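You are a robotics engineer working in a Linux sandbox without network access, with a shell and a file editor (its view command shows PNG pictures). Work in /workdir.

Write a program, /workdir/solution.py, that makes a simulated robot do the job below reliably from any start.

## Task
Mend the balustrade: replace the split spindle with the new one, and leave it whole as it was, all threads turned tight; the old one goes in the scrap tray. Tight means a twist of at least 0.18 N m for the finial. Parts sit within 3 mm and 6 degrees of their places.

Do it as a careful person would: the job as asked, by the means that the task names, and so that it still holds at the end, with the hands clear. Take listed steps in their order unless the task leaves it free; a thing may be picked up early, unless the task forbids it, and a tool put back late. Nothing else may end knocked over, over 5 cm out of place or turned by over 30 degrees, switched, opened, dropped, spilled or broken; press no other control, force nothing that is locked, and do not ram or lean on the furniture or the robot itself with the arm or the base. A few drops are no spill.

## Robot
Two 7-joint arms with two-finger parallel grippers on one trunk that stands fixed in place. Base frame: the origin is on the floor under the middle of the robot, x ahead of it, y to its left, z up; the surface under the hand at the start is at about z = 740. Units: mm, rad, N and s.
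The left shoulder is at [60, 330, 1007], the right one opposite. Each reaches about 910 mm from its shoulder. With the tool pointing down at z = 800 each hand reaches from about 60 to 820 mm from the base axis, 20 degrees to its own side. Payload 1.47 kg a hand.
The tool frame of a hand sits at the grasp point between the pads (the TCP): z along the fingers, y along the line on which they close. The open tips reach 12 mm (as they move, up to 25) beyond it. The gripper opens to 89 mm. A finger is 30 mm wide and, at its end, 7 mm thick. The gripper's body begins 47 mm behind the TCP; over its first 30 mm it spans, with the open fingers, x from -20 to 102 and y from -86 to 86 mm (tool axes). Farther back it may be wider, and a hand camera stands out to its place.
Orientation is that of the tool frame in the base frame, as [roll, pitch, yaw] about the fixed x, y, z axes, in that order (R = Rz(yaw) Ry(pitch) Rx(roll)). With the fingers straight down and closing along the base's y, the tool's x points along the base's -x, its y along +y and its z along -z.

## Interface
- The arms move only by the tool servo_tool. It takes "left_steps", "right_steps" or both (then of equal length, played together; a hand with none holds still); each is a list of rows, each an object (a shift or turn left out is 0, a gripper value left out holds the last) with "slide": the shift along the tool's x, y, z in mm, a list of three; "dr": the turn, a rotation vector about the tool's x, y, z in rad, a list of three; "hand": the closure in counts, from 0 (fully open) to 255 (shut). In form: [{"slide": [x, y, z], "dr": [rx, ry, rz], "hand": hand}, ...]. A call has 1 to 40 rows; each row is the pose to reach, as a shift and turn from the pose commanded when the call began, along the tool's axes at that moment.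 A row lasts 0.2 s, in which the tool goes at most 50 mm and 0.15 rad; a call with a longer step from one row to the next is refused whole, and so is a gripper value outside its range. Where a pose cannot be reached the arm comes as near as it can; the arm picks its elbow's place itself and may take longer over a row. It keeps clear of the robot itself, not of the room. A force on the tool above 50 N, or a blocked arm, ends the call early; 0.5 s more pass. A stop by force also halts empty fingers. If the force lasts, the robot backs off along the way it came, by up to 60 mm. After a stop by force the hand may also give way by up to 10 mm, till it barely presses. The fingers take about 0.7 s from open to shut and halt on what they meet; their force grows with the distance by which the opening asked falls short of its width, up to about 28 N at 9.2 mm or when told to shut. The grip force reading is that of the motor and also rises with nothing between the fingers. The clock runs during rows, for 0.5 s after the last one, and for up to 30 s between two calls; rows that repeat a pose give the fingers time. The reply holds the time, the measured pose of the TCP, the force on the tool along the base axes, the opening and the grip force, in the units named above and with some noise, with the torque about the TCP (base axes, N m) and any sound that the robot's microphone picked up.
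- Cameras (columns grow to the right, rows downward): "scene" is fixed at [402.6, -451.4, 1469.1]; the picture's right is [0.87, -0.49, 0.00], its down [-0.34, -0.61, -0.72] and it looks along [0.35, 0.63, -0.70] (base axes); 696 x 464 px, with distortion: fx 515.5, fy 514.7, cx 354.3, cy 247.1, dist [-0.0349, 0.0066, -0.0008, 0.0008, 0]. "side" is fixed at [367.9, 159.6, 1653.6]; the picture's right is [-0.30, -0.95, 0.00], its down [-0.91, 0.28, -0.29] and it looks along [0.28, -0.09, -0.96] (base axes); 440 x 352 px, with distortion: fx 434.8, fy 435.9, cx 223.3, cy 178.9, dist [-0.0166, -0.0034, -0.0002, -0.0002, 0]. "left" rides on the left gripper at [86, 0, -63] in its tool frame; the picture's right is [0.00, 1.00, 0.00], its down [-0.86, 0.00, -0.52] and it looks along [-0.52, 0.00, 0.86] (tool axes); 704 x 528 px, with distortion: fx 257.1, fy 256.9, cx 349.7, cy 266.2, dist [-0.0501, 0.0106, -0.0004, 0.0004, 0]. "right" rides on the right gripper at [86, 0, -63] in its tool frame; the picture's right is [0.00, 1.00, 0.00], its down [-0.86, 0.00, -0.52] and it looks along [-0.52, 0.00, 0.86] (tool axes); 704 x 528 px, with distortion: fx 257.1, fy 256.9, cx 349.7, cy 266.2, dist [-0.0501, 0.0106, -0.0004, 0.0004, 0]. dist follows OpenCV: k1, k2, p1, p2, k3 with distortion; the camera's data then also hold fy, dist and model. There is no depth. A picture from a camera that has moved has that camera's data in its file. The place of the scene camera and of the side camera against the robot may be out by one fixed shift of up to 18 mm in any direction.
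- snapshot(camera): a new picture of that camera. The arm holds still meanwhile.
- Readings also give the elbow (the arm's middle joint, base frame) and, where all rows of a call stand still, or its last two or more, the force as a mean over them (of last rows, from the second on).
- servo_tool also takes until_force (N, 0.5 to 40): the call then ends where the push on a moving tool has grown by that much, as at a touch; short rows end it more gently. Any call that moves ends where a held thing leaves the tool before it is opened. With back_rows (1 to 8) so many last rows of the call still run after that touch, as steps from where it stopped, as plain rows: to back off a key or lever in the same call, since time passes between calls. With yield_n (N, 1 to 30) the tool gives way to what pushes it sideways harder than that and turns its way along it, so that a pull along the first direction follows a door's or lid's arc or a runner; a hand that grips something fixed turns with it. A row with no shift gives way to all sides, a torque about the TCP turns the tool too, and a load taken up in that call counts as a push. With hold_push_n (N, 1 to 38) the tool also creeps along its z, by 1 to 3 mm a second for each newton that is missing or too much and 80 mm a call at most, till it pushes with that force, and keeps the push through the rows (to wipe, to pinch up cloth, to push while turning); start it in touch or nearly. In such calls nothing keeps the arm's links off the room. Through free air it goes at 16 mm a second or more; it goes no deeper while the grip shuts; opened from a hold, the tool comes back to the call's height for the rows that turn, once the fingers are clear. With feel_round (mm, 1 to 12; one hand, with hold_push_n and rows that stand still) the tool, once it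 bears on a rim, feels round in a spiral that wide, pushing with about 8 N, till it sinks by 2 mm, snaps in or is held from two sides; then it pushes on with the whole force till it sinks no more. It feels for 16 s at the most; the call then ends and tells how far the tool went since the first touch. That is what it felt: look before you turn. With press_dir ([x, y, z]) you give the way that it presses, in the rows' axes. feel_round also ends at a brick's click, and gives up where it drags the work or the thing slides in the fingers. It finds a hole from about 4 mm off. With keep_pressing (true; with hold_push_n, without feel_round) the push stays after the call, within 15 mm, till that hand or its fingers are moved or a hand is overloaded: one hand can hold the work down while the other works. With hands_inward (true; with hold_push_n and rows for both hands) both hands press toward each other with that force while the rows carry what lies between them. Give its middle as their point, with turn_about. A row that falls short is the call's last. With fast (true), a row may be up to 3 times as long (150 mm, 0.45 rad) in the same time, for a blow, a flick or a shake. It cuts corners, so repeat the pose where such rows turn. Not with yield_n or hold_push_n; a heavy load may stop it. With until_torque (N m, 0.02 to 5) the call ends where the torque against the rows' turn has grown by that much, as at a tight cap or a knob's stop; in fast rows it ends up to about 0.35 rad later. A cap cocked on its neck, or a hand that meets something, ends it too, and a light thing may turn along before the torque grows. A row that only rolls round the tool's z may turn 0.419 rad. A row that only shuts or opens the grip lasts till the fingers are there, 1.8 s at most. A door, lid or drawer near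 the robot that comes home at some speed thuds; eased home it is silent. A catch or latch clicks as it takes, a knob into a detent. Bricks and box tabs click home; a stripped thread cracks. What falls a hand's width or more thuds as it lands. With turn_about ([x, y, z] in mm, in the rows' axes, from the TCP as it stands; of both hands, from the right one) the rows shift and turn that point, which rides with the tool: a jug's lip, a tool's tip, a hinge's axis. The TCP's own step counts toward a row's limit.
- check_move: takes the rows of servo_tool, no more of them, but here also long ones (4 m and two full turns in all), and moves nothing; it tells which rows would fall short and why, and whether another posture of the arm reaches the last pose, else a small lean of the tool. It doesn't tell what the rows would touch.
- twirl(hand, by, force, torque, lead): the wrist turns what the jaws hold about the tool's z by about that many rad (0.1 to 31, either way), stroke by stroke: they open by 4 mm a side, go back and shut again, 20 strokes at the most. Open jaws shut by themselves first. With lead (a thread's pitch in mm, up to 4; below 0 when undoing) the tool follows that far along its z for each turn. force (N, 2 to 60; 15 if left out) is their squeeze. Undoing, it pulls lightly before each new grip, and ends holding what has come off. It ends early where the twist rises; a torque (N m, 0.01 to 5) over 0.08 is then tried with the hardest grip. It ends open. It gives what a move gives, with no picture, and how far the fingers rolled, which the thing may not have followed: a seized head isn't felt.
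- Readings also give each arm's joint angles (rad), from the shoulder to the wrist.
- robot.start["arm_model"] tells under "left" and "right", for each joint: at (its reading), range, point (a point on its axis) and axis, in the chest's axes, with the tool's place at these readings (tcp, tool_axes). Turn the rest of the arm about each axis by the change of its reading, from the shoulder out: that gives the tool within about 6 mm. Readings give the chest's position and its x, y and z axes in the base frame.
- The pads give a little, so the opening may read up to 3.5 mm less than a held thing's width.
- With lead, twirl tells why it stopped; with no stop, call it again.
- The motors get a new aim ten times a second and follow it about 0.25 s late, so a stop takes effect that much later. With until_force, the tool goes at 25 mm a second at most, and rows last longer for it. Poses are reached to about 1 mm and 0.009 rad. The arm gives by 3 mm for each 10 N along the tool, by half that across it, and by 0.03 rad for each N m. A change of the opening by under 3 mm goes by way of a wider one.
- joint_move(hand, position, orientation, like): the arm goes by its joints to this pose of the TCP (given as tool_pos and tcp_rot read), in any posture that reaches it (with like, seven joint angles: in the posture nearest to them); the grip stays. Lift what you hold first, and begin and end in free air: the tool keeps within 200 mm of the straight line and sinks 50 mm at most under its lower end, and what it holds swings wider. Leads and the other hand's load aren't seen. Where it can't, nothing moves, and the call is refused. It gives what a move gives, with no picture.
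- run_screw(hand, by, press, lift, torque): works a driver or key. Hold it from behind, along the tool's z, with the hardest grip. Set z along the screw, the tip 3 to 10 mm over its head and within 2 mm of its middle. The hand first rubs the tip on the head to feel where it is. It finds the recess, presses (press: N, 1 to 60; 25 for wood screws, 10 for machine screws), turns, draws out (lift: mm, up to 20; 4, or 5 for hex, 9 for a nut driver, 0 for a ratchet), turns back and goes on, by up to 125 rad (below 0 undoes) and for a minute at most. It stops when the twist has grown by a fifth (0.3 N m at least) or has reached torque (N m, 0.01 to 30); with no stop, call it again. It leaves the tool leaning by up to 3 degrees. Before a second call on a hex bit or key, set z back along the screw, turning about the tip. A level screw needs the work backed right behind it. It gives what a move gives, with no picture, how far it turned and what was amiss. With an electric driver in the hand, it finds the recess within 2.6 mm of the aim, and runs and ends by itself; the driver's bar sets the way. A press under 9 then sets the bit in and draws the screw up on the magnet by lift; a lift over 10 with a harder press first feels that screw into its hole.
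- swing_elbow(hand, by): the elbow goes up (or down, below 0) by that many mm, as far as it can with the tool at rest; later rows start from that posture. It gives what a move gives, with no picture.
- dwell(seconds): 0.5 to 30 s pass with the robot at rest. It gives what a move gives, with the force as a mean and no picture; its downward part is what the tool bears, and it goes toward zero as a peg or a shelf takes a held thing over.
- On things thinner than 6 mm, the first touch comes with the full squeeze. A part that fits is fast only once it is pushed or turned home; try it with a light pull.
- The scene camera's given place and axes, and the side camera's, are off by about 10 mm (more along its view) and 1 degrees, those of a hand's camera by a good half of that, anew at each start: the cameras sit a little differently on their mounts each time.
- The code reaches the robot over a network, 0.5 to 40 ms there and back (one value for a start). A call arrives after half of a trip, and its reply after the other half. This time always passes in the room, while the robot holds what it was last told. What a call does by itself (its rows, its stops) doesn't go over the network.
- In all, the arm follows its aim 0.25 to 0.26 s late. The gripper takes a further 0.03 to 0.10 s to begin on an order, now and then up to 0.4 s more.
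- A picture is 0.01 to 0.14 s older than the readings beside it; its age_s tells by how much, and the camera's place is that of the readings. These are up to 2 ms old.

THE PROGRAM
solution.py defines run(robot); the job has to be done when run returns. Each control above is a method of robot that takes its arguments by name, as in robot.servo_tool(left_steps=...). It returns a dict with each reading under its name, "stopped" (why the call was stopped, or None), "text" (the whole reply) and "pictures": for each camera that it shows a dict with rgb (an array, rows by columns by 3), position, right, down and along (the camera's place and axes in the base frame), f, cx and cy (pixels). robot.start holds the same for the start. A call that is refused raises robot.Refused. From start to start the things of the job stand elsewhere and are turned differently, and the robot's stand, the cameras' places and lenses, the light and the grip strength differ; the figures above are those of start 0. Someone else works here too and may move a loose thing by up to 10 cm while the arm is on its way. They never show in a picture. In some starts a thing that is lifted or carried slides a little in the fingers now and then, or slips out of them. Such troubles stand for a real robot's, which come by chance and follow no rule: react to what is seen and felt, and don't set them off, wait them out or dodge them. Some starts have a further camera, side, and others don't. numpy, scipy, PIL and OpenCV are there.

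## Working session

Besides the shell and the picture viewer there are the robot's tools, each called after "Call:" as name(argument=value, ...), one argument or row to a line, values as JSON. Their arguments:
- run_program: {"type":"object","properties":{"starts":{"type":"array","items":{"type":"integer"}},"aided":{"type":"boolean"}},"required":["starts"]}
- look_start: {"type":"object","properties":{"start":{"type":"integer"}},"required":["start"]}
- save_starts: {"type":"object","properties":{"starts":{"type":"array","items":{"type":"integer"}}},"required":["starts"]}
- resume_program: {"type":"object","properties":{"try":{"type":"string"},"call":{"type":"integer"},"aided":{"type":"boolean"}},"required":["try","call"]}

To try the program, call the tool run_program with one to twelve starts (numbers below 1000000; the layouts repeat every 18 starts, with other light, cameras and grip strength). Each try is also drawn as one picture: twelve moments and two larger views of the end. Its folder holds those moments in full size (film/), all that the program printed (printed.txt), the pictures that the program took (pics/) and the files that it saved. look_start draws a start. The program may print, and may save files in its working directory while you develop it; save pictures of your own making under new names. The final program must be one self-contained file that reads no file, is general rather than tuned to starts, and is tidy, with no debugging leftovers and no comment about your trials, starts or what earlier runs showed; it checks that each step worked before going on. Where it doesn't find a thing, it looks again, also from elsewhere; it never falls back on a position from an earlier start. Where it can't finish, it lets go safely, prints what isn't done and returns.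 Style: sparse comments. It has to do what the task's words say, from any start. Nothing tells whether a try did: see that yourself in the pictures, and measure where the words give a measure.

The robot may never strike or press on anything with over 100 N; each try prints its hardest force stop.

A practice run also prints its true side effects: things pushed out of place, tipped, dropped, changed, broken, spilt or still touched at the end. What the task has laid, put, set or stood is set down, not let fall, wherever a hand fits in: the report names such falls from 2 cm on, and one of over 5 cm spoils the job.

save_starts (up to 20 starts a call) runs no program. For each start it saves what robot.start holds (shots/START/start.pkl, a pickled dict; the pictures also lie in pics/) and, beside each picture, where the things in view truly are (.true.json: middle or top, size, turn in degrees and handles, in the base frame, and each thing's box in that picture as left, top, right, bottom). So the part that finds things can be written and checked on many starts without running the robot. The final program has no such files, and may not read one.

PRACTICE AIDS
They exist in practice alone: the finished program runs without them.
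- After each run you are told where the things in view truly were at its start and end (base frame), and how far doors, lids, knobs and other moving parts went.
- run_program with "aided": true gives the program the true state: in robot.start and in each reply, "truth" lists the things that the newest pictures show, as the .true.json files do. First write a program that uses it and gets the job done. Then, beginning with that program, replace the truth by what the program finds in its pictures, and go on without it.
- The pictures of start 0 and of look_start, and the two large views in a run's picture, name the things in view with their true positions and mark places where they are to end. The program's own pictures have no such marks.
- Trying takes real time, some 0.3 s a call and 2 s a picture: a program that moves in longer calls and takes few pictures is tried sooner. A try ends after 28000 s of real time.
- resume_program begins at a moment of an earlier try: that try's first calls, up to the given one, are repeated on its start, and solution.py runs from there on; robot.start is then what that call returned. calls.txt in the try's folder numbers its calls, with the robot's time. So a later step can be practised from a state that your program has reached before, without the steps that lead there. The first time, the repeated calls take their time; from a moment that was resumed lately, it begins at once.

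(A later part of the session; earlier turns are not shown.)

```bash
cd /workdir; cat src/30_finding.py src/40_arm.py src/50_planning.py
```

```text
# ---------------------------------------------------------------- finding things

IN_VIEW, FILLED = 0.25, 0.5
Match = namedtuple("Match", "score pose")
NO_MATCH = Match(0.0, None)


def guesses(views, shape, spots, count):
    """The likeliest resting poses on `spots`: the spine on the shape's colour, the surroundings not."""
    maps = [cv2.GaussianBlur(view.maps[shape.colour], (0, 0), 2.5) for view in views]

    def colour_at(points):
        readings = [view.read(image, points) for view, image in zip(views, maps)]
        total = sum((value * seen).mean(1) for value, seen in readings)
        return (total + 0.06) / (sum(seen.mean(1) for _, seen in readings) + 0.2)

    found = []
    for rest in shape.rests:
        spine = rest(shape.spine)
        middle = spine.mean(0)
        half = np.abs(rest(shape.corners)).max(0) * (1, 1, 0)
        halo = rest.p + (half + (9, 9, 0)) * [(1, 0, 0), (-1, 0, 0), (0.5, 1, 0), (0.5, -1, 0), (-0.5, 1, 0),
                                              (-0.5, -1, 0)]
        near = spots[colour_at(spots[:, None] + middle) > 0.31]
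        if not len(near):
            continue
        period = 2 * math.pi if shape is FINIAL else math.pi
        yaws = np.arange(0, period, 6 / half[0]) if half[0] > 1.2 * half[1] else [0.0]
        scores = np.array([colour_at(near[:, None] + spine @ turn(Z * -yaw))
                           - 0.4 * colour_at(near[:, None] + halo @ turn(Z * -yaw)) for yaw in yaws])
        for _ in range(count):
            k, i = np.unravel_index(scores.argmax(), scores.shape)
            if scores[k, i] < 0.2:
                break
            found.append((scores[k, i], Pose(near[i], turn(Z * yaws[k])) @ rest))
            alike = np.abs(wrap(np.array(yaws) - yaws[k], period)) < 25 / half[0]
            scores[np.ix_(alike, np.linalg.norm(near - near[i], axis=1) < 18)] = 0
    return [pose for _, pose in sorted(found, key=lambda item: -item[0])[:count]]


def filling(views, shape, pose):
    """The share of the visible silhouette that has the colour, and how much of it is visible at best."""
    inside, area, visible = 0.0, 1e-6, 0.0
    for view in views:
        whole = view.silhouette(shape, pose) > 0
        plain = whole & (view.hidden == 0)
        inside += view.maps[shape.colour][plain].sum()
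        area += plain.sum()
        visible = max(visible, view.project(pose(shape.spine))[1].mean() * plain.sum() / max(whole.sum(), 1))
    return inside / area, visible


def grid(low, high, step, z):
    x, y = np.meshgrid(np.arange(low[0], high[0], step), np.arange(low[1], high[1], step), indexing="ij")
    return np.stack([x, y, np.full(x.shape, z)], -1).astype(float)


def lumps(views, shape, table):
    """Clouds of points, about as big as the shape, that have its colour in nearly all the pictures."""
    cells = grid((240, -450), (900, 500), 5, table)[:, :, None] + np.arange(4, 160, 5)[:, None] * Z
    hits, misses = np.zeros((2,) + cells.shape[:3])
    for view in views[::-1]:
        alive = misses < 2
        value, seen = view.read(cv2.GaussianBlur(view.maps[shape.colour], (0, 0), 2.0), cells[alive])
        hits[alive] += seen & (value > 0.6)
        misses[alive] += seen & (value <= 0.6)
    labels, count = label((misses < 2) & (hits >= 2 + 3 * misses), np.ones((3, 3, 3)))
    bulk = np.bincount(labels.ravel()) * 5 ** 3 / np.prod(np.ptp(shape.corners, axis=0))
    return [cells[labels == k] for k in range(1, count + 1) if 0.12 < bulk[k] < 4]


def attitudes(shape, cloud):
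    """Poses at which the shape would fill a cloud of points, which may lack one end."""
    middle = cloud.mean(0)
    if shape is FINIAL:
        return [Pose(middle)] + [Pose(middle, turn(Z * heading(way)) @ FINIAL.rests[1].R) for way in ring(1, 0, 6)]
    axis = np.linalg.svd((cloud - middle) * (1, 1, 0.3), full_matrices=False)[2][0]
    axis = unit(axis / (1, 1, 0.3))
    along = (cloud - middle) @ axis
    shifts = {round(shift / 8) * 8 for shift in (0, along.min() + shape.length / 2, along.max() - shape.length / 2)}
    lie = turn(Z * heading(axis)) @ turn(-Y * math.asin(axis[2]))
    turns = [turn(X * roll) for roll in (0, -0.7, 0.7, math.pi / 2)] if shape is RAIL else [lying(0).R]
    return [Pose(middle + shift * axis, lie @ R) for shift in shifts for R in turns]


def near_seat(pose, seats):
    return any(norm(pose.p - seat.p) < 15 for seat in seats)


def end_votes(views, pose):
    """The rail's holes repeat, so its ends must tell: sights of an end where the pose has one, less those against."""
    votes = 0
    for view, end in itertools.product(views, (-X, X)):
        readings = [view.read(view.maps[colour], pose(np.outer([150, 176, 197, 212], end)))
                    for colour in ("wood", "table")]
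        wood, bare = (seen & (value > 0.5) for value, seen in readings)
        votes += int(wood[1] and bare[2:].any()) - int(bare[:2].all() or wood[2:].all())
    return votes


def match(views, shape, pose, seats=(), loose=False):
    """Fit the shape from a pose; the score (0 to 2) tells how well the pictures bear the fit out."""
    if loose:
        freedom = free((8, 8, 8), (0.2, 0.2, 0.2))
    elif near_seat(pose, seats):
        freedom = free((0.5, 0.5, 5), (0.02, 0.02, 0.003))
    else:
        standing = shape in (FINIAL, SPINDLE) and abs(pose.R[2, 2]) > 0.9
        freedom = free((8, 8, 0), (0, 0, 0 if standing else 0.3))
    pose, share = fit(views, shape, pose, freedom)
    fill, visible = filling(views, shape, pose)
    if share < 0.52 or fill < FILLED or visible < IN_VIEW:
        return Match(0.0, pose)
    votes = (end_votes(views, pose) or int(near_seat(pose, seats))) if shape is RAIL else 1
    return Match(share + fill + 0.3 * (np.sign(votes) - 1), pose)


def lookalikes(shape, pose):
    """Other poses at which the shape looks much the same."""
    if shape is FINIAL:
        foot, yaw = at_height(pose.p, pose(shape.corners)[:, 2].min()), heading(pose.R[:, 2])
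        return ([Pose(foot) @ shape.rests[0]]
                + [Pose(foot, turn(Z * (yaw + k * math.pi / 2))) @ shape.rests[1] for k in range(4)])
    return [pose @ Pose(x * X) for x in HOLE_X if x and shape is RAIL]


def best_match(views, shape, poses, seats=(), loose=False):
    best = max((match(views, shape, pose, seats, loose) for pose in poses), key=lambda m: m.score, default=NO_MATCH)
    if best.score and (shape is RAIL or not near_seat(best.pose, seats)):
        for pose in lookalikes(shape, best.pose):
            other = match(views, shape, pose, (), loose)
            if other.score > best.score + (0.2 if shape is RAIL else 0.025):
                best = other
    return best


def trued(shape, pose):
    """The pose made upright if it nearly is; else a round part is rolled till its y axis is level."""
    axis = pose.R[:, 2]
    level = Pose(pose.p, swing(axis, math.copysign(1, axis[2]) * Z) @ pose.R)
    if np.abs(level(shape.corners) - pose(shape.corners)).max() < 2.5:
        return level
    return pose if shape is RAIL else Pose(pose.p, turn(Z * heading(axis)) @ lying(0, math.asin(axis[2])).R)


def apart(shape, a, b):
    """How far a shape at one pose is from itself at another, whichever way round it lies."""
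    return float(np.linalg.norm(a(shape.spine)[:, None] - b(shape.spine), axis=2).min(1).max())


def find_balustrade(views):
    """Its frame, with x along the rail to the left, before the cameras are calibrated."""
    spots = grid((300, -450), (850, 450), 6, TABLE_ABOUT).reshape(-1, 3)

    def rough(view, pose):
        return fit([view], BALUSTRADE, pose, free((15, 15, 10), (0, 0, 0.05)), (14, 9, 5, 3, 2))

    fits = [rough(view, guess) for view in views for guess in guesses([view], BALUSTRADE, spots, 6)]
    pose, share = max(fits, key=lambda found: found[1], default=(None, 0.0))
    if share < 0.55:
        return None
    pose = Pose(at_height(pose.p, TABLE_ABOUT), turn(Z * (heading(pose.R[:, 0]) % math.pi)))
    # The spindles repeat, so a fit may be a whole number of them out.
    return max((pose @ Pose(x * X) for x in HOLE_X), key=lambda pose: sum(rough(view, pose)[1] for view in views))


# ---------------------------------------------------------------- the arms

UPPER_ARM, FOREARM = 298.0, 351.0


def spaced(poses, step, angle):
    """The path through the poses, without its start, cut into steps of at most `step` mm and `angle` rad."""
    path = []
    for a, b in zip(poses, poses[1:]):
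        n = math.ceil(max(norm(b.p - a.p) / step, norm(rotvec(b.R @ a.R.T)) / angle) - 1e-6)
        path += [a.toward(b, (k + 1) / n) for k in range(n)]
    return path or poses[-1:]


def rows_from(start, poses):
    rows, last = [], np.zeros(3)
    for pose in poses:
        local = start.inv @ pose
        vector = rotvec(local.R)
        last = min((vector + k * 2 * math.pi * unit(vector) for k in (0, -1, 1)), key=lambda v: norm(v - last))
        rows.append({"slide": local.p.tolist(), "dr": last.tolist()})
    return rows


def hand_points(opening):
    points = []
    for low, high in hand_boxes(opening):
        step = 6 if high[2] > -60 else 14
        axes = [np.linspace(a, b, math.ceil((b - a) / step) + 1) for a, b in zip(low, high)]
        block = np.stack(np.meshgrid(*axes), -1).reshape(-1, 3)
        points.append(block[(np.isclose(block, low) | np.isclose(block, high)).any(1)])
    return np.vstack(points)


def upright(pose):
    """The tool hung straight down from about the same wrist."""
    return Pose(pose.p - 220 * pose.R[:, 2] * (1, 1, 0), tool_axes(heading(pose.R[:, 1]) - math.pi / 2))


class Arm:
    """One arm. Its `twist` is the last joint's turn: 0 and 2 pi lie just past the stops."""

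    def __init__(self, robot, side):
        self.robot, self.side = robot, side
        self.sign = 1 if side == "left" else -1
        chest = Pose(robot.start["chest position"], np.transpose(robot.start["chest axes"]))
        self.shoulder = chest(robot.start["arm_model"][side]["point"][0])
        self.rest = self.posed(at_height(self.shoulder + (340, -70 * self.sign, 0), TABLE_ABOUT + 300), math.pi)
        self.camera = self.view = self.held = self.hold = None
        self.read(robot.start)

    def read(self, reply):
        side = self.side
        self.pose = Pose(reply[side + "_tool_pos"], Rotation.from_euler("xyz", reply[side + "_tcp_rot"]).as_matrix())
        self.opening = max(reply[side + "_gripper_width"], 0.0)
        self.torque = reply[side + "_ft_torque"][2]
        self.joints = reply[side + "_joint angles"]
        self.stopped = reply["stopped"]
        if self.held and (self.opening < 4 or "left the tool" in (self.stopped or "")):
            part, self.held = self.held, None
            raise Lost(f"the {part.name} left the fingers")

    def servo(self, rows, **options):
        self.read(self.robot.servo_tool(**{self.side + "_steps": rows}, **options))

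    def look(self):
        picture = self.robot.snapshot(camera=self.side)["pictures"][self.side]
        if self.camera is None:
            axes = Rotation.from_matrix(np.c_[picture["right"], picture["down"], picture["along"]]).as_matrix()
            self.camera = Camera(self.pose.inv @ Pose(picture["position"], axes))
        self.view = View(picture, self.camera, self.pose, self.opening)
        return self.view

    def bulk(self):
        """Points on the hand and its load, in the tool frame."""
        return np.vstack([hand_points(self.opening)] + ([self.hold(self.held.shape.corners)] if self.held else []))

    def twist(self, pose):
        pose = upright(pose)
        return self.sign * (heading(-pose.R[:, 0]) - heading(pose.p - self.shoulder)) % (2 * math.pi)

    def posed(self, p, twist):
        return Pose(p, tool_axes(heading(p - self.shoulder) + self.sign * twist))

    def span(self, pose):
        """The way from the shoulder to the forearm's end."""
        wrist = pose.R.T @ (pose.p - self.shoulder) - 247 * Z
        return pose.R @ (wrist - 76 * unit(wrist * (1, 1, 0)))

    def stretch(self, pose):
        return norm(self.span(pose)) / (UPPER_ARM + FOREARM)

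    def elbow(self, pose):
        """How far ahead of the shoulder and how far out to its side the elbow is, if it is kept on top."""
        span = self.span(pose)
        cosine = (UPPER_ARM ** 2 + span @ span - FOREARM ** 2) / (2 * UPPER_ARM * norm(span))
        forward = UPPER_ARM * math.cos(math.asin(unit(span)[2]) + math.acos(np.clip(cosine, -1, 1)))
        return forward * unit(span[:2]) * (1, self.sign)

    def at_ease(self, pose):
        return abs(self.twist(pose) - math.pi) < 2.8 and self.stretch(pose) < 0.98 and self.elbow(pose)[1] < 65

    def nearest(self, p, twist):
        """The same as `posed`, but kept between the shoulders and within easy reach."""
        p = np.clip(p, (350, -abs(self.shoulder[1]), 0), (900, abs(self.shoulder[1]), 2000))
        for share in np.arange(0, 0.8, 0.02):
            pose = self.posed(p + share * (self.shoulder - p) * (1, 1, 0), twist)
            if self.stretch(pose) < 0.95:
                break
        return pose

    def way(self, start, goal):
        """Closely spaced poses to the goal. The hand travels at a middling twist, or the elbow swings out."""
        a, b = upright(start), upright(goal)
        first, last = self.twist(a), self.twist(b)
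        if norm((goal.p - start.p)[:2]) < 120 and norm(rotvec(goal.R @ start.R.T)) < 0.4 and abs(last - first) < 2:
            return spaced([start, goal], 20, 0.14)
        leave, arrive = np.clip([first, last], math.pi - 1.3, math.pi + 1.3)
        corners = [np.r_[a.p, first], np.r_[a.p, leave], np.r_[b.p, arrive], np.r_[b.p, last]]
        stages = [stage for u, v in zip(corners, corners[1:]) for stage in
                  np.linspace(u, v, math.ceil(max(norm((v - u)[:3]) / 19, abs(v - u)[3] / 0.135)) + 1)]
        return spaced([start] + [self.posed(stage[:3], stage[3]) for stage in stages] + [goal], 20, 0.14)

    def reaches(self, *legs):
        if any(self.stretch(pose) > 0.995 for leg in legs for pose in leg):
            return False
        path = [pose for leg in legs for pose in leg[::-(len(leg) * len(legs) // 40 + 1)][::-1]]
        try:
            reply = self.robot.check_move(**{self.side + "_steps": rows_from(self.pose, path)})
        except self.robot.Refused:
            return False
        return "fall short" not in reply["text"]

    def follow(self, poses, step=30, **options):
        """Go through the poses; False if something stopped the arm."""
        path = [self.pose] + spaced([self.pose] + list(poses), step, 0.145)
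        for k in range(0, len(path) - 1, 36):
            self.servo(rows_from(path[k], path[k + 1:k + 37]), **options)
            if self.stopped:
                return False
        return True

    def rise(self, by, step=20, **options):
        return self.follow([self.pose.shifted(by * Z)], step, **options)

    def settle(self, goal, within=0.6):
        """Creep up on a pose; the joints stick a little, so each try goes only part of the way."""
        for _ in range(8):
            miss, askew = norm((goal.p - self.pose.p) * (1, 1, 0.5)), rotvec(goal.R @ self.pose.R.T)
            if miss < within and norm(askew * (0.5, 0.5, 1)) < 0.008 * within:
                return
            if not self.follow([self.pose.toward(goal, 1.0 if miss > 2.5 or norm(askew) > 0.02 else 0.55)], 15):
                break
        if norm(goal.p - self.pose.p) > 3:
            raise Trouble(f"the {self.side} hand did not get to its place")

    def roll(self, angle, advance=0.0, step=0.41, **options):
        n = max(math.ceil(abs(angle) / step), 1)
        self.servo([{"slide": [0, 0, advance * k / n], "dr": [0, 0, angle * k / n]} for k in range(1, n + 1)],
                   **options)

    def roll_to(self, twist):
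        self.roll((self.twist(self.pose) - twist) * self.sign)

    def wait(self, seconds):
        self.read(self.robot.dwell(seconds=seconds))

    def open(self, width):
        self.held = None
        self.servo([{"hand": round(float(np.interp(width, (0, 18.8, 36.7, 54, 88.7), (250, 200, 150, 100, 0))))}])

    def shut(self):
        self.servo([{"hand": 255}])

    def repose(self, pose, like):
        self.read(self.robot.joint_move(hand=self.side, position=pose.p.tolist(), like=like,
                                        orientation=Rotation.from_matrix(pose.R).as_euler("xyz").tolist()))

    def square_up(self):
        """Undo the upper arm's roll, which would swing the elbow outward as the hand comes near."""
        swivel, lift, roll, bend, _, tilt, twist = self.joints
        if roll < -0.15:
            self.repose(self.pose, [swivel + roll, lift, 0, bend, 0, tilt, twist])

    def unwind(self):
        """Go through free air to the resting place, in the posture with the elbow on top."""
        self.repose(self.rest, [0.2, -0.3, 0, 2.1, 0, 1.3, 0])


# ---------------------------------------------------------------- room to move

CELL, MAP_LOW, MAP_HIGH = 2.0, np.array((60, -640)), np.array((1060, 640))
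CLUTTER_LOW = 26.0
Grasp = namedtuple("Grasp", "cost arm hold pick place opening")


def disc(radius):
    return cv2.getStructuringElement(cv2.MORPH_ELLIPSE, (2 * round(radius / CELL) + 1,) * 2)


class Relief:
    """How high things stand above the table, cell by cell."""

    def __init__(self, table, things, clutter=0.0):
        heights = np.zeros(((MAP_HIGH - MAP_LOW) / CELL).astype(int), np.float32)
        pieces = [pose(piece) for shape, pose in things for piece in (TRAY_WALLS if shape is TRAY else shape).pieces]
        for points in sorted(pieces, key=lambda points: points[:, 2].max()):
            outline = cv2.convexHull(np.round(16 * (points[:, 1::-1] - MAP_LOW[::-1]) / CELL).astype(np.int32))
            cv2.fillConvexPoly(heights, outline, points[:, 2].max() - table, shift=4)
        self.table, self.widened = table, {0: np.maximum(heights, clutter)}

    @staticmethod
    def at(image, points):
        cells = np.clip(np.round((points[..., :2] - MAP_LOW) / CELL).astype(int), 0, np.array(image.shape) - 1)
        return image[cells[..., 0], cells[..., 1]]

    def heights(self, margin=0):
        if margin not in self.widened:
            self.widened[margin] = cv2.dilate(self.widened[0], disc(margin))
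        return self.widened[margin]

    def lift(self, points, margin):
        """How far the points must rise to clear all that is within `margin` to their sides."""
        return float((self.table + self.at(self.heights(margin), points) - points[:, 2]).max())

    def headroom(self, points):
        """How far the points must rise to travel safely."""
        return max(self.lift(points, 18) + 22, 0)

    def gap(self, points):
        gap = 0
        for margin in (2, 6, 12, 30):
            if self.lift(points, margin) > 0:
                break
            gap = margin
        return gap

    def room(self):
        return CELL * cv2.distanceTransform((self.heights() < 1).astype(np.uint8), cv2.DIST_L2, 5)


def clutter_heights(views, table, known, behind):
    """Whatever else hides the table. Wide patches, and those on which the views differ, rise steeply."""
    def patches(mask, fill, least):
        mask = cv2.morphologyEx(mask.astype(np.uint8), cv2.MORPH_CLOSE, disc(fill))
        return cv2.morphologyEx(mask, cv2.MORPH_OPEN, disc(least))

    cells = grid(MAP_LOW, MAP_HIGH, CELL, table)
    bare = shown = 0.0
    for view in views:
        view.cover(known)
        value, seen = view.read(view.maps["table"], cells)
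        bare, shown = bare + value * seen, shown + seen
    taken = patches((bare < 0.35 * shown) | ((shown == 0) & (Relief(table, known).heights(30) == 0)), 6, 4)
    solid = cv2.dilate(patches(bare < 0.1 * shown, 2, 10), disc(12))
    tall = patches(taken, 2, 60) | patches((bare < 0.93 * shown) & (solid == 0) & (cells[..., 0] > behind), 14, 44)
    tall[cells[..., 0] < behind - 350] = 0  # The floor shows there, past the table's edge.
    return CLUTTER_LOW * taken + 2 * CELL * np.minimum(cv2.distanceTransform(tall, cv2.DIST_L2, 5), 60)


def route(arm, start, goal, relief, points):
    """The arm's way, raised until the tool's `points` clear everything; it ends above the goal."""
    path = [start] + arm.way(start, goal)
    needed = np.array([pose.p[2] + relief.headroom(pose(points)) for pose in path])
    along = np.cumsum([0] + [norm((b.p - a.p)[:2]) + 60 * norm(b.R - a.R) for a, b in zip(path, path[1:])])
    heights = (needed - np.maximum(np.abs(along[:, None] - along) - 12, 0)).max(1)
    return [Pose(at_height(pose.p, z), pose.R) for pose, z in zip(path, heights)]


def holds(shape):
    """Ways to have a part between the pads, as (cost, its pose in the tool frame)."""
    tip = tip_reach(shape.width)
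    if shape is RAIL:
        return [(abs(along) / 25 + (4 - depth) / 2, Pose((along, 0, tip - depth), DOWN @ turn(Z * angle)))
                for angle in (0, math.pi) for along in (0, -28, 28, -55, 55) for depth in (4, 1)]
    # Each way: cost, tilt from the fingers, place across and up the pads, shift along the part's axis.
    if shape is FINIAL:
        ways = ([(0, 0, 0, 14, 0), (0, 1.42, 0, 11, 0), (0.5, 1.0, -5, 8, 0), (0.5, 1.85, 5, 8, 0)]
                + [(0, tilt, -7, 8, 0) for tilt in (0.45, 0.55, 0.65)])
    else:
        across = ((1.15, -6, 4.5), (1.35, -3, 5), (math.pi / 2, 0, 6.5))
        ways = ([(0, 0, 0, 3, 0)] + [(0, tilt, 0, 11, 0) for tilt in (0.65, 0.8, 0.95)]
                + [(2, tilt, -9, 4, 0) for tilt in (0.68, 0.79, 0.9)]
                + [(0.2 + abs(along) / 20, *way, along) for way in across for along in (0, -31, 31)])
    return [(cost, Pose((side * aside, 0, tip - depth), turn(Y * side * tilt) @ DOWN) @ Pose(along * Z))
            for cost, tilt, aside, depth, along in ways for side in ((1, -1) if tilt else (1,))]


def symmetries(shape):
    spins = [turn(Z * angle) for angle in np.arange(1 if shape is RAIL else 24) * math.pi / 12]
    return spins if shape in (RAIL, FINIAL) else spins + [DOWN @ spin for spin in spins]


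def stances(arm, shape, hold, poses, relief, most_lean):
    """Tool poses that have the held part at one of the poses, as (cost, tool pose, gap to other things)."""
    points, found = hand_points(shape.width + 10), []
    for pose in poses:
        for spin in symmetries(shape):
            tool = Pose(pose.p, pose.R @ spin) @ hold.inv
            lean = math.acos(np.clip(-tool.R[2, 2], -1, 1))
            if lean > most_lean or abs(tool.R[2, 1]) > (0.6 if shape is RAIL else 0.13) or not arm.at_ease(tool):
                continue
            wound, stretch, gap = abs(arm.twist(tool) - math.pi), arm.stretch(tool), relief.gap(tool(points))
            if gap:
                inward = -tool.R[:, 2] @ unit((tool.p - arm.shoulder) * (1, 1, 0))
                found.append((lean ** 2 + 2 * max(inward, 0) + 0.04 * wound ** 2 + 3 / min(gap, 12)
                              + stretch + 10 * max(stretch - 0.92, 0), tool, gap))
    return sorted(found, key=lambda stance: stance[0])


def grasps(arm, shape, pose, goals, relief, most_lean):
    """The ways in which an arm could take a part to one of the goals."""
    found = []
    for cost, hold in holds(shape):
        picks = stances(arm, shape, hold, [pose], relief, most_lean)[:6]
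        places = stances(arm, shape, hold, goals, relief, most_lean)[:6] if picks else []
        for (a, pick, gap), (b, place, _) in itertools.product(picks, places):
            effort = cost + a + b + 0.2 * norm(pick.R - place.R)
            found.append(Grasp(effort, arm, hold, pick, place, shape.width + 8 + 1.1 * gap))
    return found
```

```bash
cd /workdir; cat src/60_bench.py
```

```text
# ---------------------------------------------------------------- knowing where things are

class Part:
    """A loose thing: the `seats` in the balustrade that it may take, and its last `pose`, if still `known`."""

    def __init__(self, name, shape, seats=(), pose=None):
        self.name, self.shape, self.seats, self.pose = name, shape, seats, pose
        self.known = pose is not None
        self.missing = self.tight = False
        self.tries = self.balks = self.drags = 0
        self.tried, self.doubts = [], []

    def doubt(self, eye):
        """It seems to have left its place, unless a picture from there has said so wrongly before."""
        if all(norm(eye - old_eye) > 25 or norm(self.pose.p - place) > 6 for old_eye, place in self.doubts):
            self.doubts.append((eye, self.pose.p))
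            self.known = False

    @property
    def upright(self):
        return abs(self.pose.R[2, 2]) > 0.9

    @property
    def seat(self):
        """The seat that it is in, or just above."""
        for seat in self.seats if self.known and self.upright else ():
            offset = self.pose.p - seat.p
            if norm(offset[:2]) < 6 and -5 < offset[2] < 26:
                return seat
        return None

    @property
    def proud(self):
        """How far it is short of home in its seat."""
        return self.pose(self.shape.spine)[:, 2].max() - self.seat(self.shape.spine)[:, 2].max()


class Bench:
    """The two arms and what they have seen."""

    def __init__(self, robot):
        self.arms = [Arm(robot, "right"), Arm(robot, "left")]
        self.busy = self.frame = self.lead = None
        self.table, self.clutter, self.parts = TABLE_ABOUT, 0.0, []

    def things(self, *but):
        return [(FRAME, self.frame)] + [(p.shape, p.pose) for p in self.parts if p.known and p not in but]

    def relief(self, *but):
        return Relief(self.table, self.things(*but), self.clutter)

    def nearest_arm(self, p):
        return min(self.arms, key=lambda arm: norm(p - arm.shoulder))

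    def engage(self, arm):
        """Give one arm the work to itself."""
        if self.busy is not arm:
            self.withdraw()
        self.busy = arm

    def travel(self, arm, goal):
        """Bring the hand above the goal."""
        self.engage(arm)
        path = route(arm, arm.pose, goal, self.relief(), arm.bulk())
        near = [arm.elbow(pose)[0] < 0 for pose in path]
        stops = [0] + [k for k in range(1, len(path)) if near[k] and not near[k - 1]] + [len(path)]
        for first, last in zip(stops, stops[1:]):
            if first:
                arm.square_up()
            if not arm.follow(path[first:last]):
                raise Trouble(f"the {arm.side} arm was held up on its way")

    def hover(self, arm, goal):
        self.travel(arm, goal)
        arm.settle(Pose(at_height(goal.p, arm.pose.p[2]), goal.R), 1.5)

    def withdraw(self):
        if self.busy:
            self.travel(self.busy, self.busy.rest)
            self.busy.unwind()
            self.busy = None

    def lookouts(self, arm):
        """Tool poses that show the balustrade and the table round it from all sides."""
        return [arm.nearest(self.frame((along * arm.sign, before, 230)), twist) for along, before, twist in
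                ((110, 120, 1.9), (110, 60, 0.7), (140, 30, 3.3), (120, 70, 4.9))]

    def survey(self):
        """Find the balustrade, and from it the true places of the hand cameras."""
        for arm in self.arms:
            arm.open(0)
            arm.unwind()
        for ahead in (50, 130, -30):
            views = []
            for arm in self.arms:
                arm.camera = None
                arm.follow([arm.rest.shifted(ahead * X)])
                arm.roll_to(4.9)
                views.append(arm.look())
                arm.unwind()
            self.frame = find_balustrade(views)
            if self.frame is not None and self.close_in(views):
                return views
        raise Stuck("the balustrade was not found")

    def close_in(self, views):
        for arm in sorted(self.arms, key=lambda arm: -norm(self.frame.p - arm.shoulder)):
            for stand in self.lookouts(arm):
                self.frame, _ = fit(views, BALUSTRADE, self.frame, free((15, 15, 1), (0, 0, 0.03)),
                                    (16, 10, 6, 3), True)
                self.travel(arm, stand)
                views.append(arm.look())
        self.frame, share = fit(views, BALUSTRADE, self.frame, free((9, 9, 1), (0, 0, 0.02)), (16, 8, 4, 2), True)
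        if share < 0.55 or min(filling(views, FINIAL, seat)[0] for seat in self.seats(POST_X, FINIAL_Z)) < 0.6:
            self.withdraw()
            return False
        self.table = self.feel_rail(self.busy) - RAIL_Z - 6.5
        self.frame, _ = fit(views, BALUSTRADE, Pose(at_height(self.frame.p, self.table), self.frame.R),
                            free((5, 5, 0), (0, 0, 0.01)), (8, 4, 2, 2), True)
        return True

    def feel_rail(self, arm):
        """The height of the rail's top, by a light touch with the shut fingers."""
        self.travel(arm, arm.posed(self.frame((82 * arm.sign, 0, RAIL_Z + 55)), math.pi))
        if arm.rise(self.frame.p[2] + RAIL_Z + 15 - arm.pose.p[2], 1.5, until_force=3):
            raise Stuck("the rail was not felt where it was seen")
        top = arm.pose.p[2] - tip_reach(arm.opening)
        arm.rise(70)
        return top

    def seats(self, along, height):
        return [self.frame @ Pose((x, 0, height)) for x in along]

    def take_stock(self, views):
        holes, posts, top = self.seats(HOLE_X, SPINDLE_Z), self.seats(POST_X, FINIAL_Z), self.seats([0], RAIL_Z)
        self.rail = Part("rail", RAIL, top, top[0])
        self.finials = [Part("finial", FINIAL, [post], post) for post in posts]
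        self.parts = [self.rail] + self.finials
        for view in views:
            view.cover(self.things()[1:])
        bad = min(holes, key=lambda hole: filling(views, SPINDLE, hole)[0])
        if filling(views, SPINDLE, bad)[0] > 0.6:
            raise Stuck("no spindle looks split")
        self.split, self.tray = Part("split spindle", SPLIT, holes, bad), Part("scrap tray", TRAY)
        spare = Part("new spindle", SPINDLE, holes)
        self.spindles = [Part("spindle", SPINDLE, holes, hole) for hole in holes if hole is not bad] + [spare]
        self.parts += self.spindles + [self.split, self.tray]
        for part in (spare, self.tray):
            found = best_match(self.single_out(part, views), part.shape, self.likely_poses(part, views))
            part.pose, part.known = found.pose, found.score > 0
        self.round_up()
        self.clutter = clutter_heights(views, self.table, self.things(), self.frame.p[0])
        self.lead = self.nearest_arm(spare.pose.p)

    def single_out(self, part, views):
        """Blank the other things out of the pictures."""
        loads = [(arm.held.shape, arm.pose @ arm.hold) for arm in self.arms if arm.held not in (None, part)]
        for view in views:
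            view.cover(self.things(part, self.tray) + loads)
        return views

    def likely_poses(self, part, views):
        spots = grid((140, -520), (960, 520), 4 if part.shape.width < 28 else 7, self.table).reshape(-1, 3)
        height = Relief.at(self.relief(part).heights(), spots)
        spots[:, 2] += np.where(height <= TRAY_FLOOR + 1, height, 0)
        return self.free_seats(part) + guesses(views, part.shape, spots[height < 45], 10)

    def free_seats(self, part):
        return [seat for seat in part.seats if all(other is part or other.seat is not seat for other in self.parts)]

    def shows(self, part, views, least=IN_VIEW):
        """Whether the part's last place has its colour; None if too little of that place is in view."""
        fill, visible = filling(self.single_out(part, views), part.shape, part.pose)
        return bool(fill > FILLED) if visible > least else None

    def track(self, part, view):
        """Refit a part at its place; True if it is there. It stays known if the picture cannot tell."""
        shown = self.shows(part, [view])
        if shown is None:
            return False
        score, pose = best_match([view], part.shape, [part.pose], part.seats)
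        if score and apart(part.shape, pose, part.pose) < 9:
            part.pose = pose
            return True
        if score or not shown:
            part.doubt(view.pose.p)
        return False

    def search(self, part, views):
        """Seek a part anywhere. The match has a score only if pictures from two sides agree on it."""
        shape = part.shape
        self.single_out(part, views)
        glimpse = best_match(views[-1:], shape, self.likely_poses(part, views[-1:]), part.seats)
        best = Match(0.0, glimpse.pose) if glimpse.score > 1.25 else NO_MATCH
        leads = [([best.pose], False), ([best.pose], shape is not TRAY)] if best.pose else []
        if len(views) > 2 and shape is not TRAY:
            clouds = sorted(lumps(views, shape, self.table), key=lambda cloud: norm(cloud.mean(0) - views[-1].tool.p))
            leads += [(attitudes(shape, cloud), True) for cloud in clouds[:4]]
        for poses, loose in leads:
            witnesses = [view for view in views if filling([view], shape, poses[0])[1] > IN_VIEW][-3:]
            eyes = [unit(view.pose.p - poses[0].p) for view in witnesses]
            if any(norm(eye - eyes[-1]) > 0.3 for eye in eyes):
                found = best_match(witnesses, shape, poses, part.seats, loose)
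                if found.score > best.score + 0.04:
                    best = Match(found.score, trued(shape, found.pose))
        return best

    def scrapped(self):
        inside = np.abs(self.tray.pose.inv(self.split.pose(SPLIT.spine)))
        return self.split.known and bool((inside < (60, 40, 22)).all())

    def look(self, arm, *but):
        """A picture; things that it shows to have left their places are no longer known."""
        view = arm.look()
        if self.split.seat or (self.tray.known and self.scrapped()):
            but += (self.split,)
        for part in self.parts:
            if part.known and part not in but and self.shows(part, [view], 0.5) is False:
                part.doubt(view.pose.p)
        return view

    def vantage(self, arm, part, pose, eyes):
        """The nearby place for the hand that shows the part at a pose best, from another side than the `eyes`."""
        relief, points, view = self.relief(), arm.bulk(), copy.copy(arm.view)

        def worth(stand):
            view.tool = stand
            visible = filling(self.single_out(part, [view]), part.shape, pose)[1]
            new = min(norm(unit(view.pose.p - pose.p) - unit(eye - pose.p)) for eye in eyes)
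            effort = norm(stand.p - arm.pose.p) / 2000 + abs(arm.twist(stand) - arm.twist(arm.pose)) / 40
            return min(visible, 0.9) + 2 * min(new, 0.35) - effort

        stands = [arm.nearest(pose.p + (x, y, 80 + 0.3 * part.shape.length), twist)
                  for x in (0, -80, -230)[:3 if part.seat else 2] for y in (-80, 0, 80)
                  for twist in (1.2, 1.9, math.pi, 4.4, 5.1)]
        return max((stand.shifted(relief.headroom(stand(points)) * Z) for stand in stands), key=worth)

    def find(self, part):
        """Look for a part where it should be and, if it is not there, from higher up and from all round."""
        arm = self.busy = self.busy or self.arms[0]
        above = at_height(upright(arm.pose).p, self.table + 210)
        stands = [(arm, arm.nearest(above, twist)) for twist in (math.pi, 1.2, 5.0)]
        for other in sorted(self.arms, key=lambda other: other is not arm):
            beyond = other.nearest(self.frame((200 * other.sign, 0, 230)), 2.2)
            stands += [(other, stand) for stand in self.lookouts(other) + [beyond, other.rest]]
        views, chased = [], []
        for _ in range(36):
            views.append(self.look(arm, part))
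            if part.known and self.track(part, views[-1]):
                return
            score, pose = NO_MATCH if part.known and len(views) < 3 else self.search(part, views[-6:])
            if part.known and not score:
                pose = part.pose
            # The more close looks a place has had, the less good a fit is asked for.
            looks = sum(norm(pose.p - p) < 50 for p in chased) if pose else 0
            if score > 1.75 - 0.12 * looks or (part.known and looks > 2 and self.shows(part, views)):
                part.pose, part.known, part.missing = pose, True, False
                return
            part.known &= len(views) < 4
            if pose and looks < 4:
                chased.append(pose.p)
                if not arm.held and norm((pose.p - arm.shoulder)[:2]) > 640:
                    arm = self.nearest_arm(pose.p)
                stand = self.vantage(arm, part, pose, [view.pose.p for view in views[-3:]])
            elif stands:
                arm, stand = stands.pop(0)
            else:
                break
            self.travel(arm, stand)
        part.missing = True
        raise Trouble(f"the {part.name} was not found")

    def round_up(self):
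        """Find whatever has gone astray; True if anything had."""
        astray = False
        for part in self.parts * 2:
            if not part.known and not part.missing and all(arm.held is not part for arm in self.arms):
                self.find(part)
                astray = True
        return astray

    def check_row(self):
        """See that each spindle still stands in its hole; from above, it cannot be told from the base."""
        view = None
        for spindle in sorted(self.spindles, key=lambda spindle: norm(spindle.pose.p - self.frame.p)):
            if spindle.seat and not (view and self.track(spindle, view)):
                self.find(spindle)
                view = self.busy.view
```

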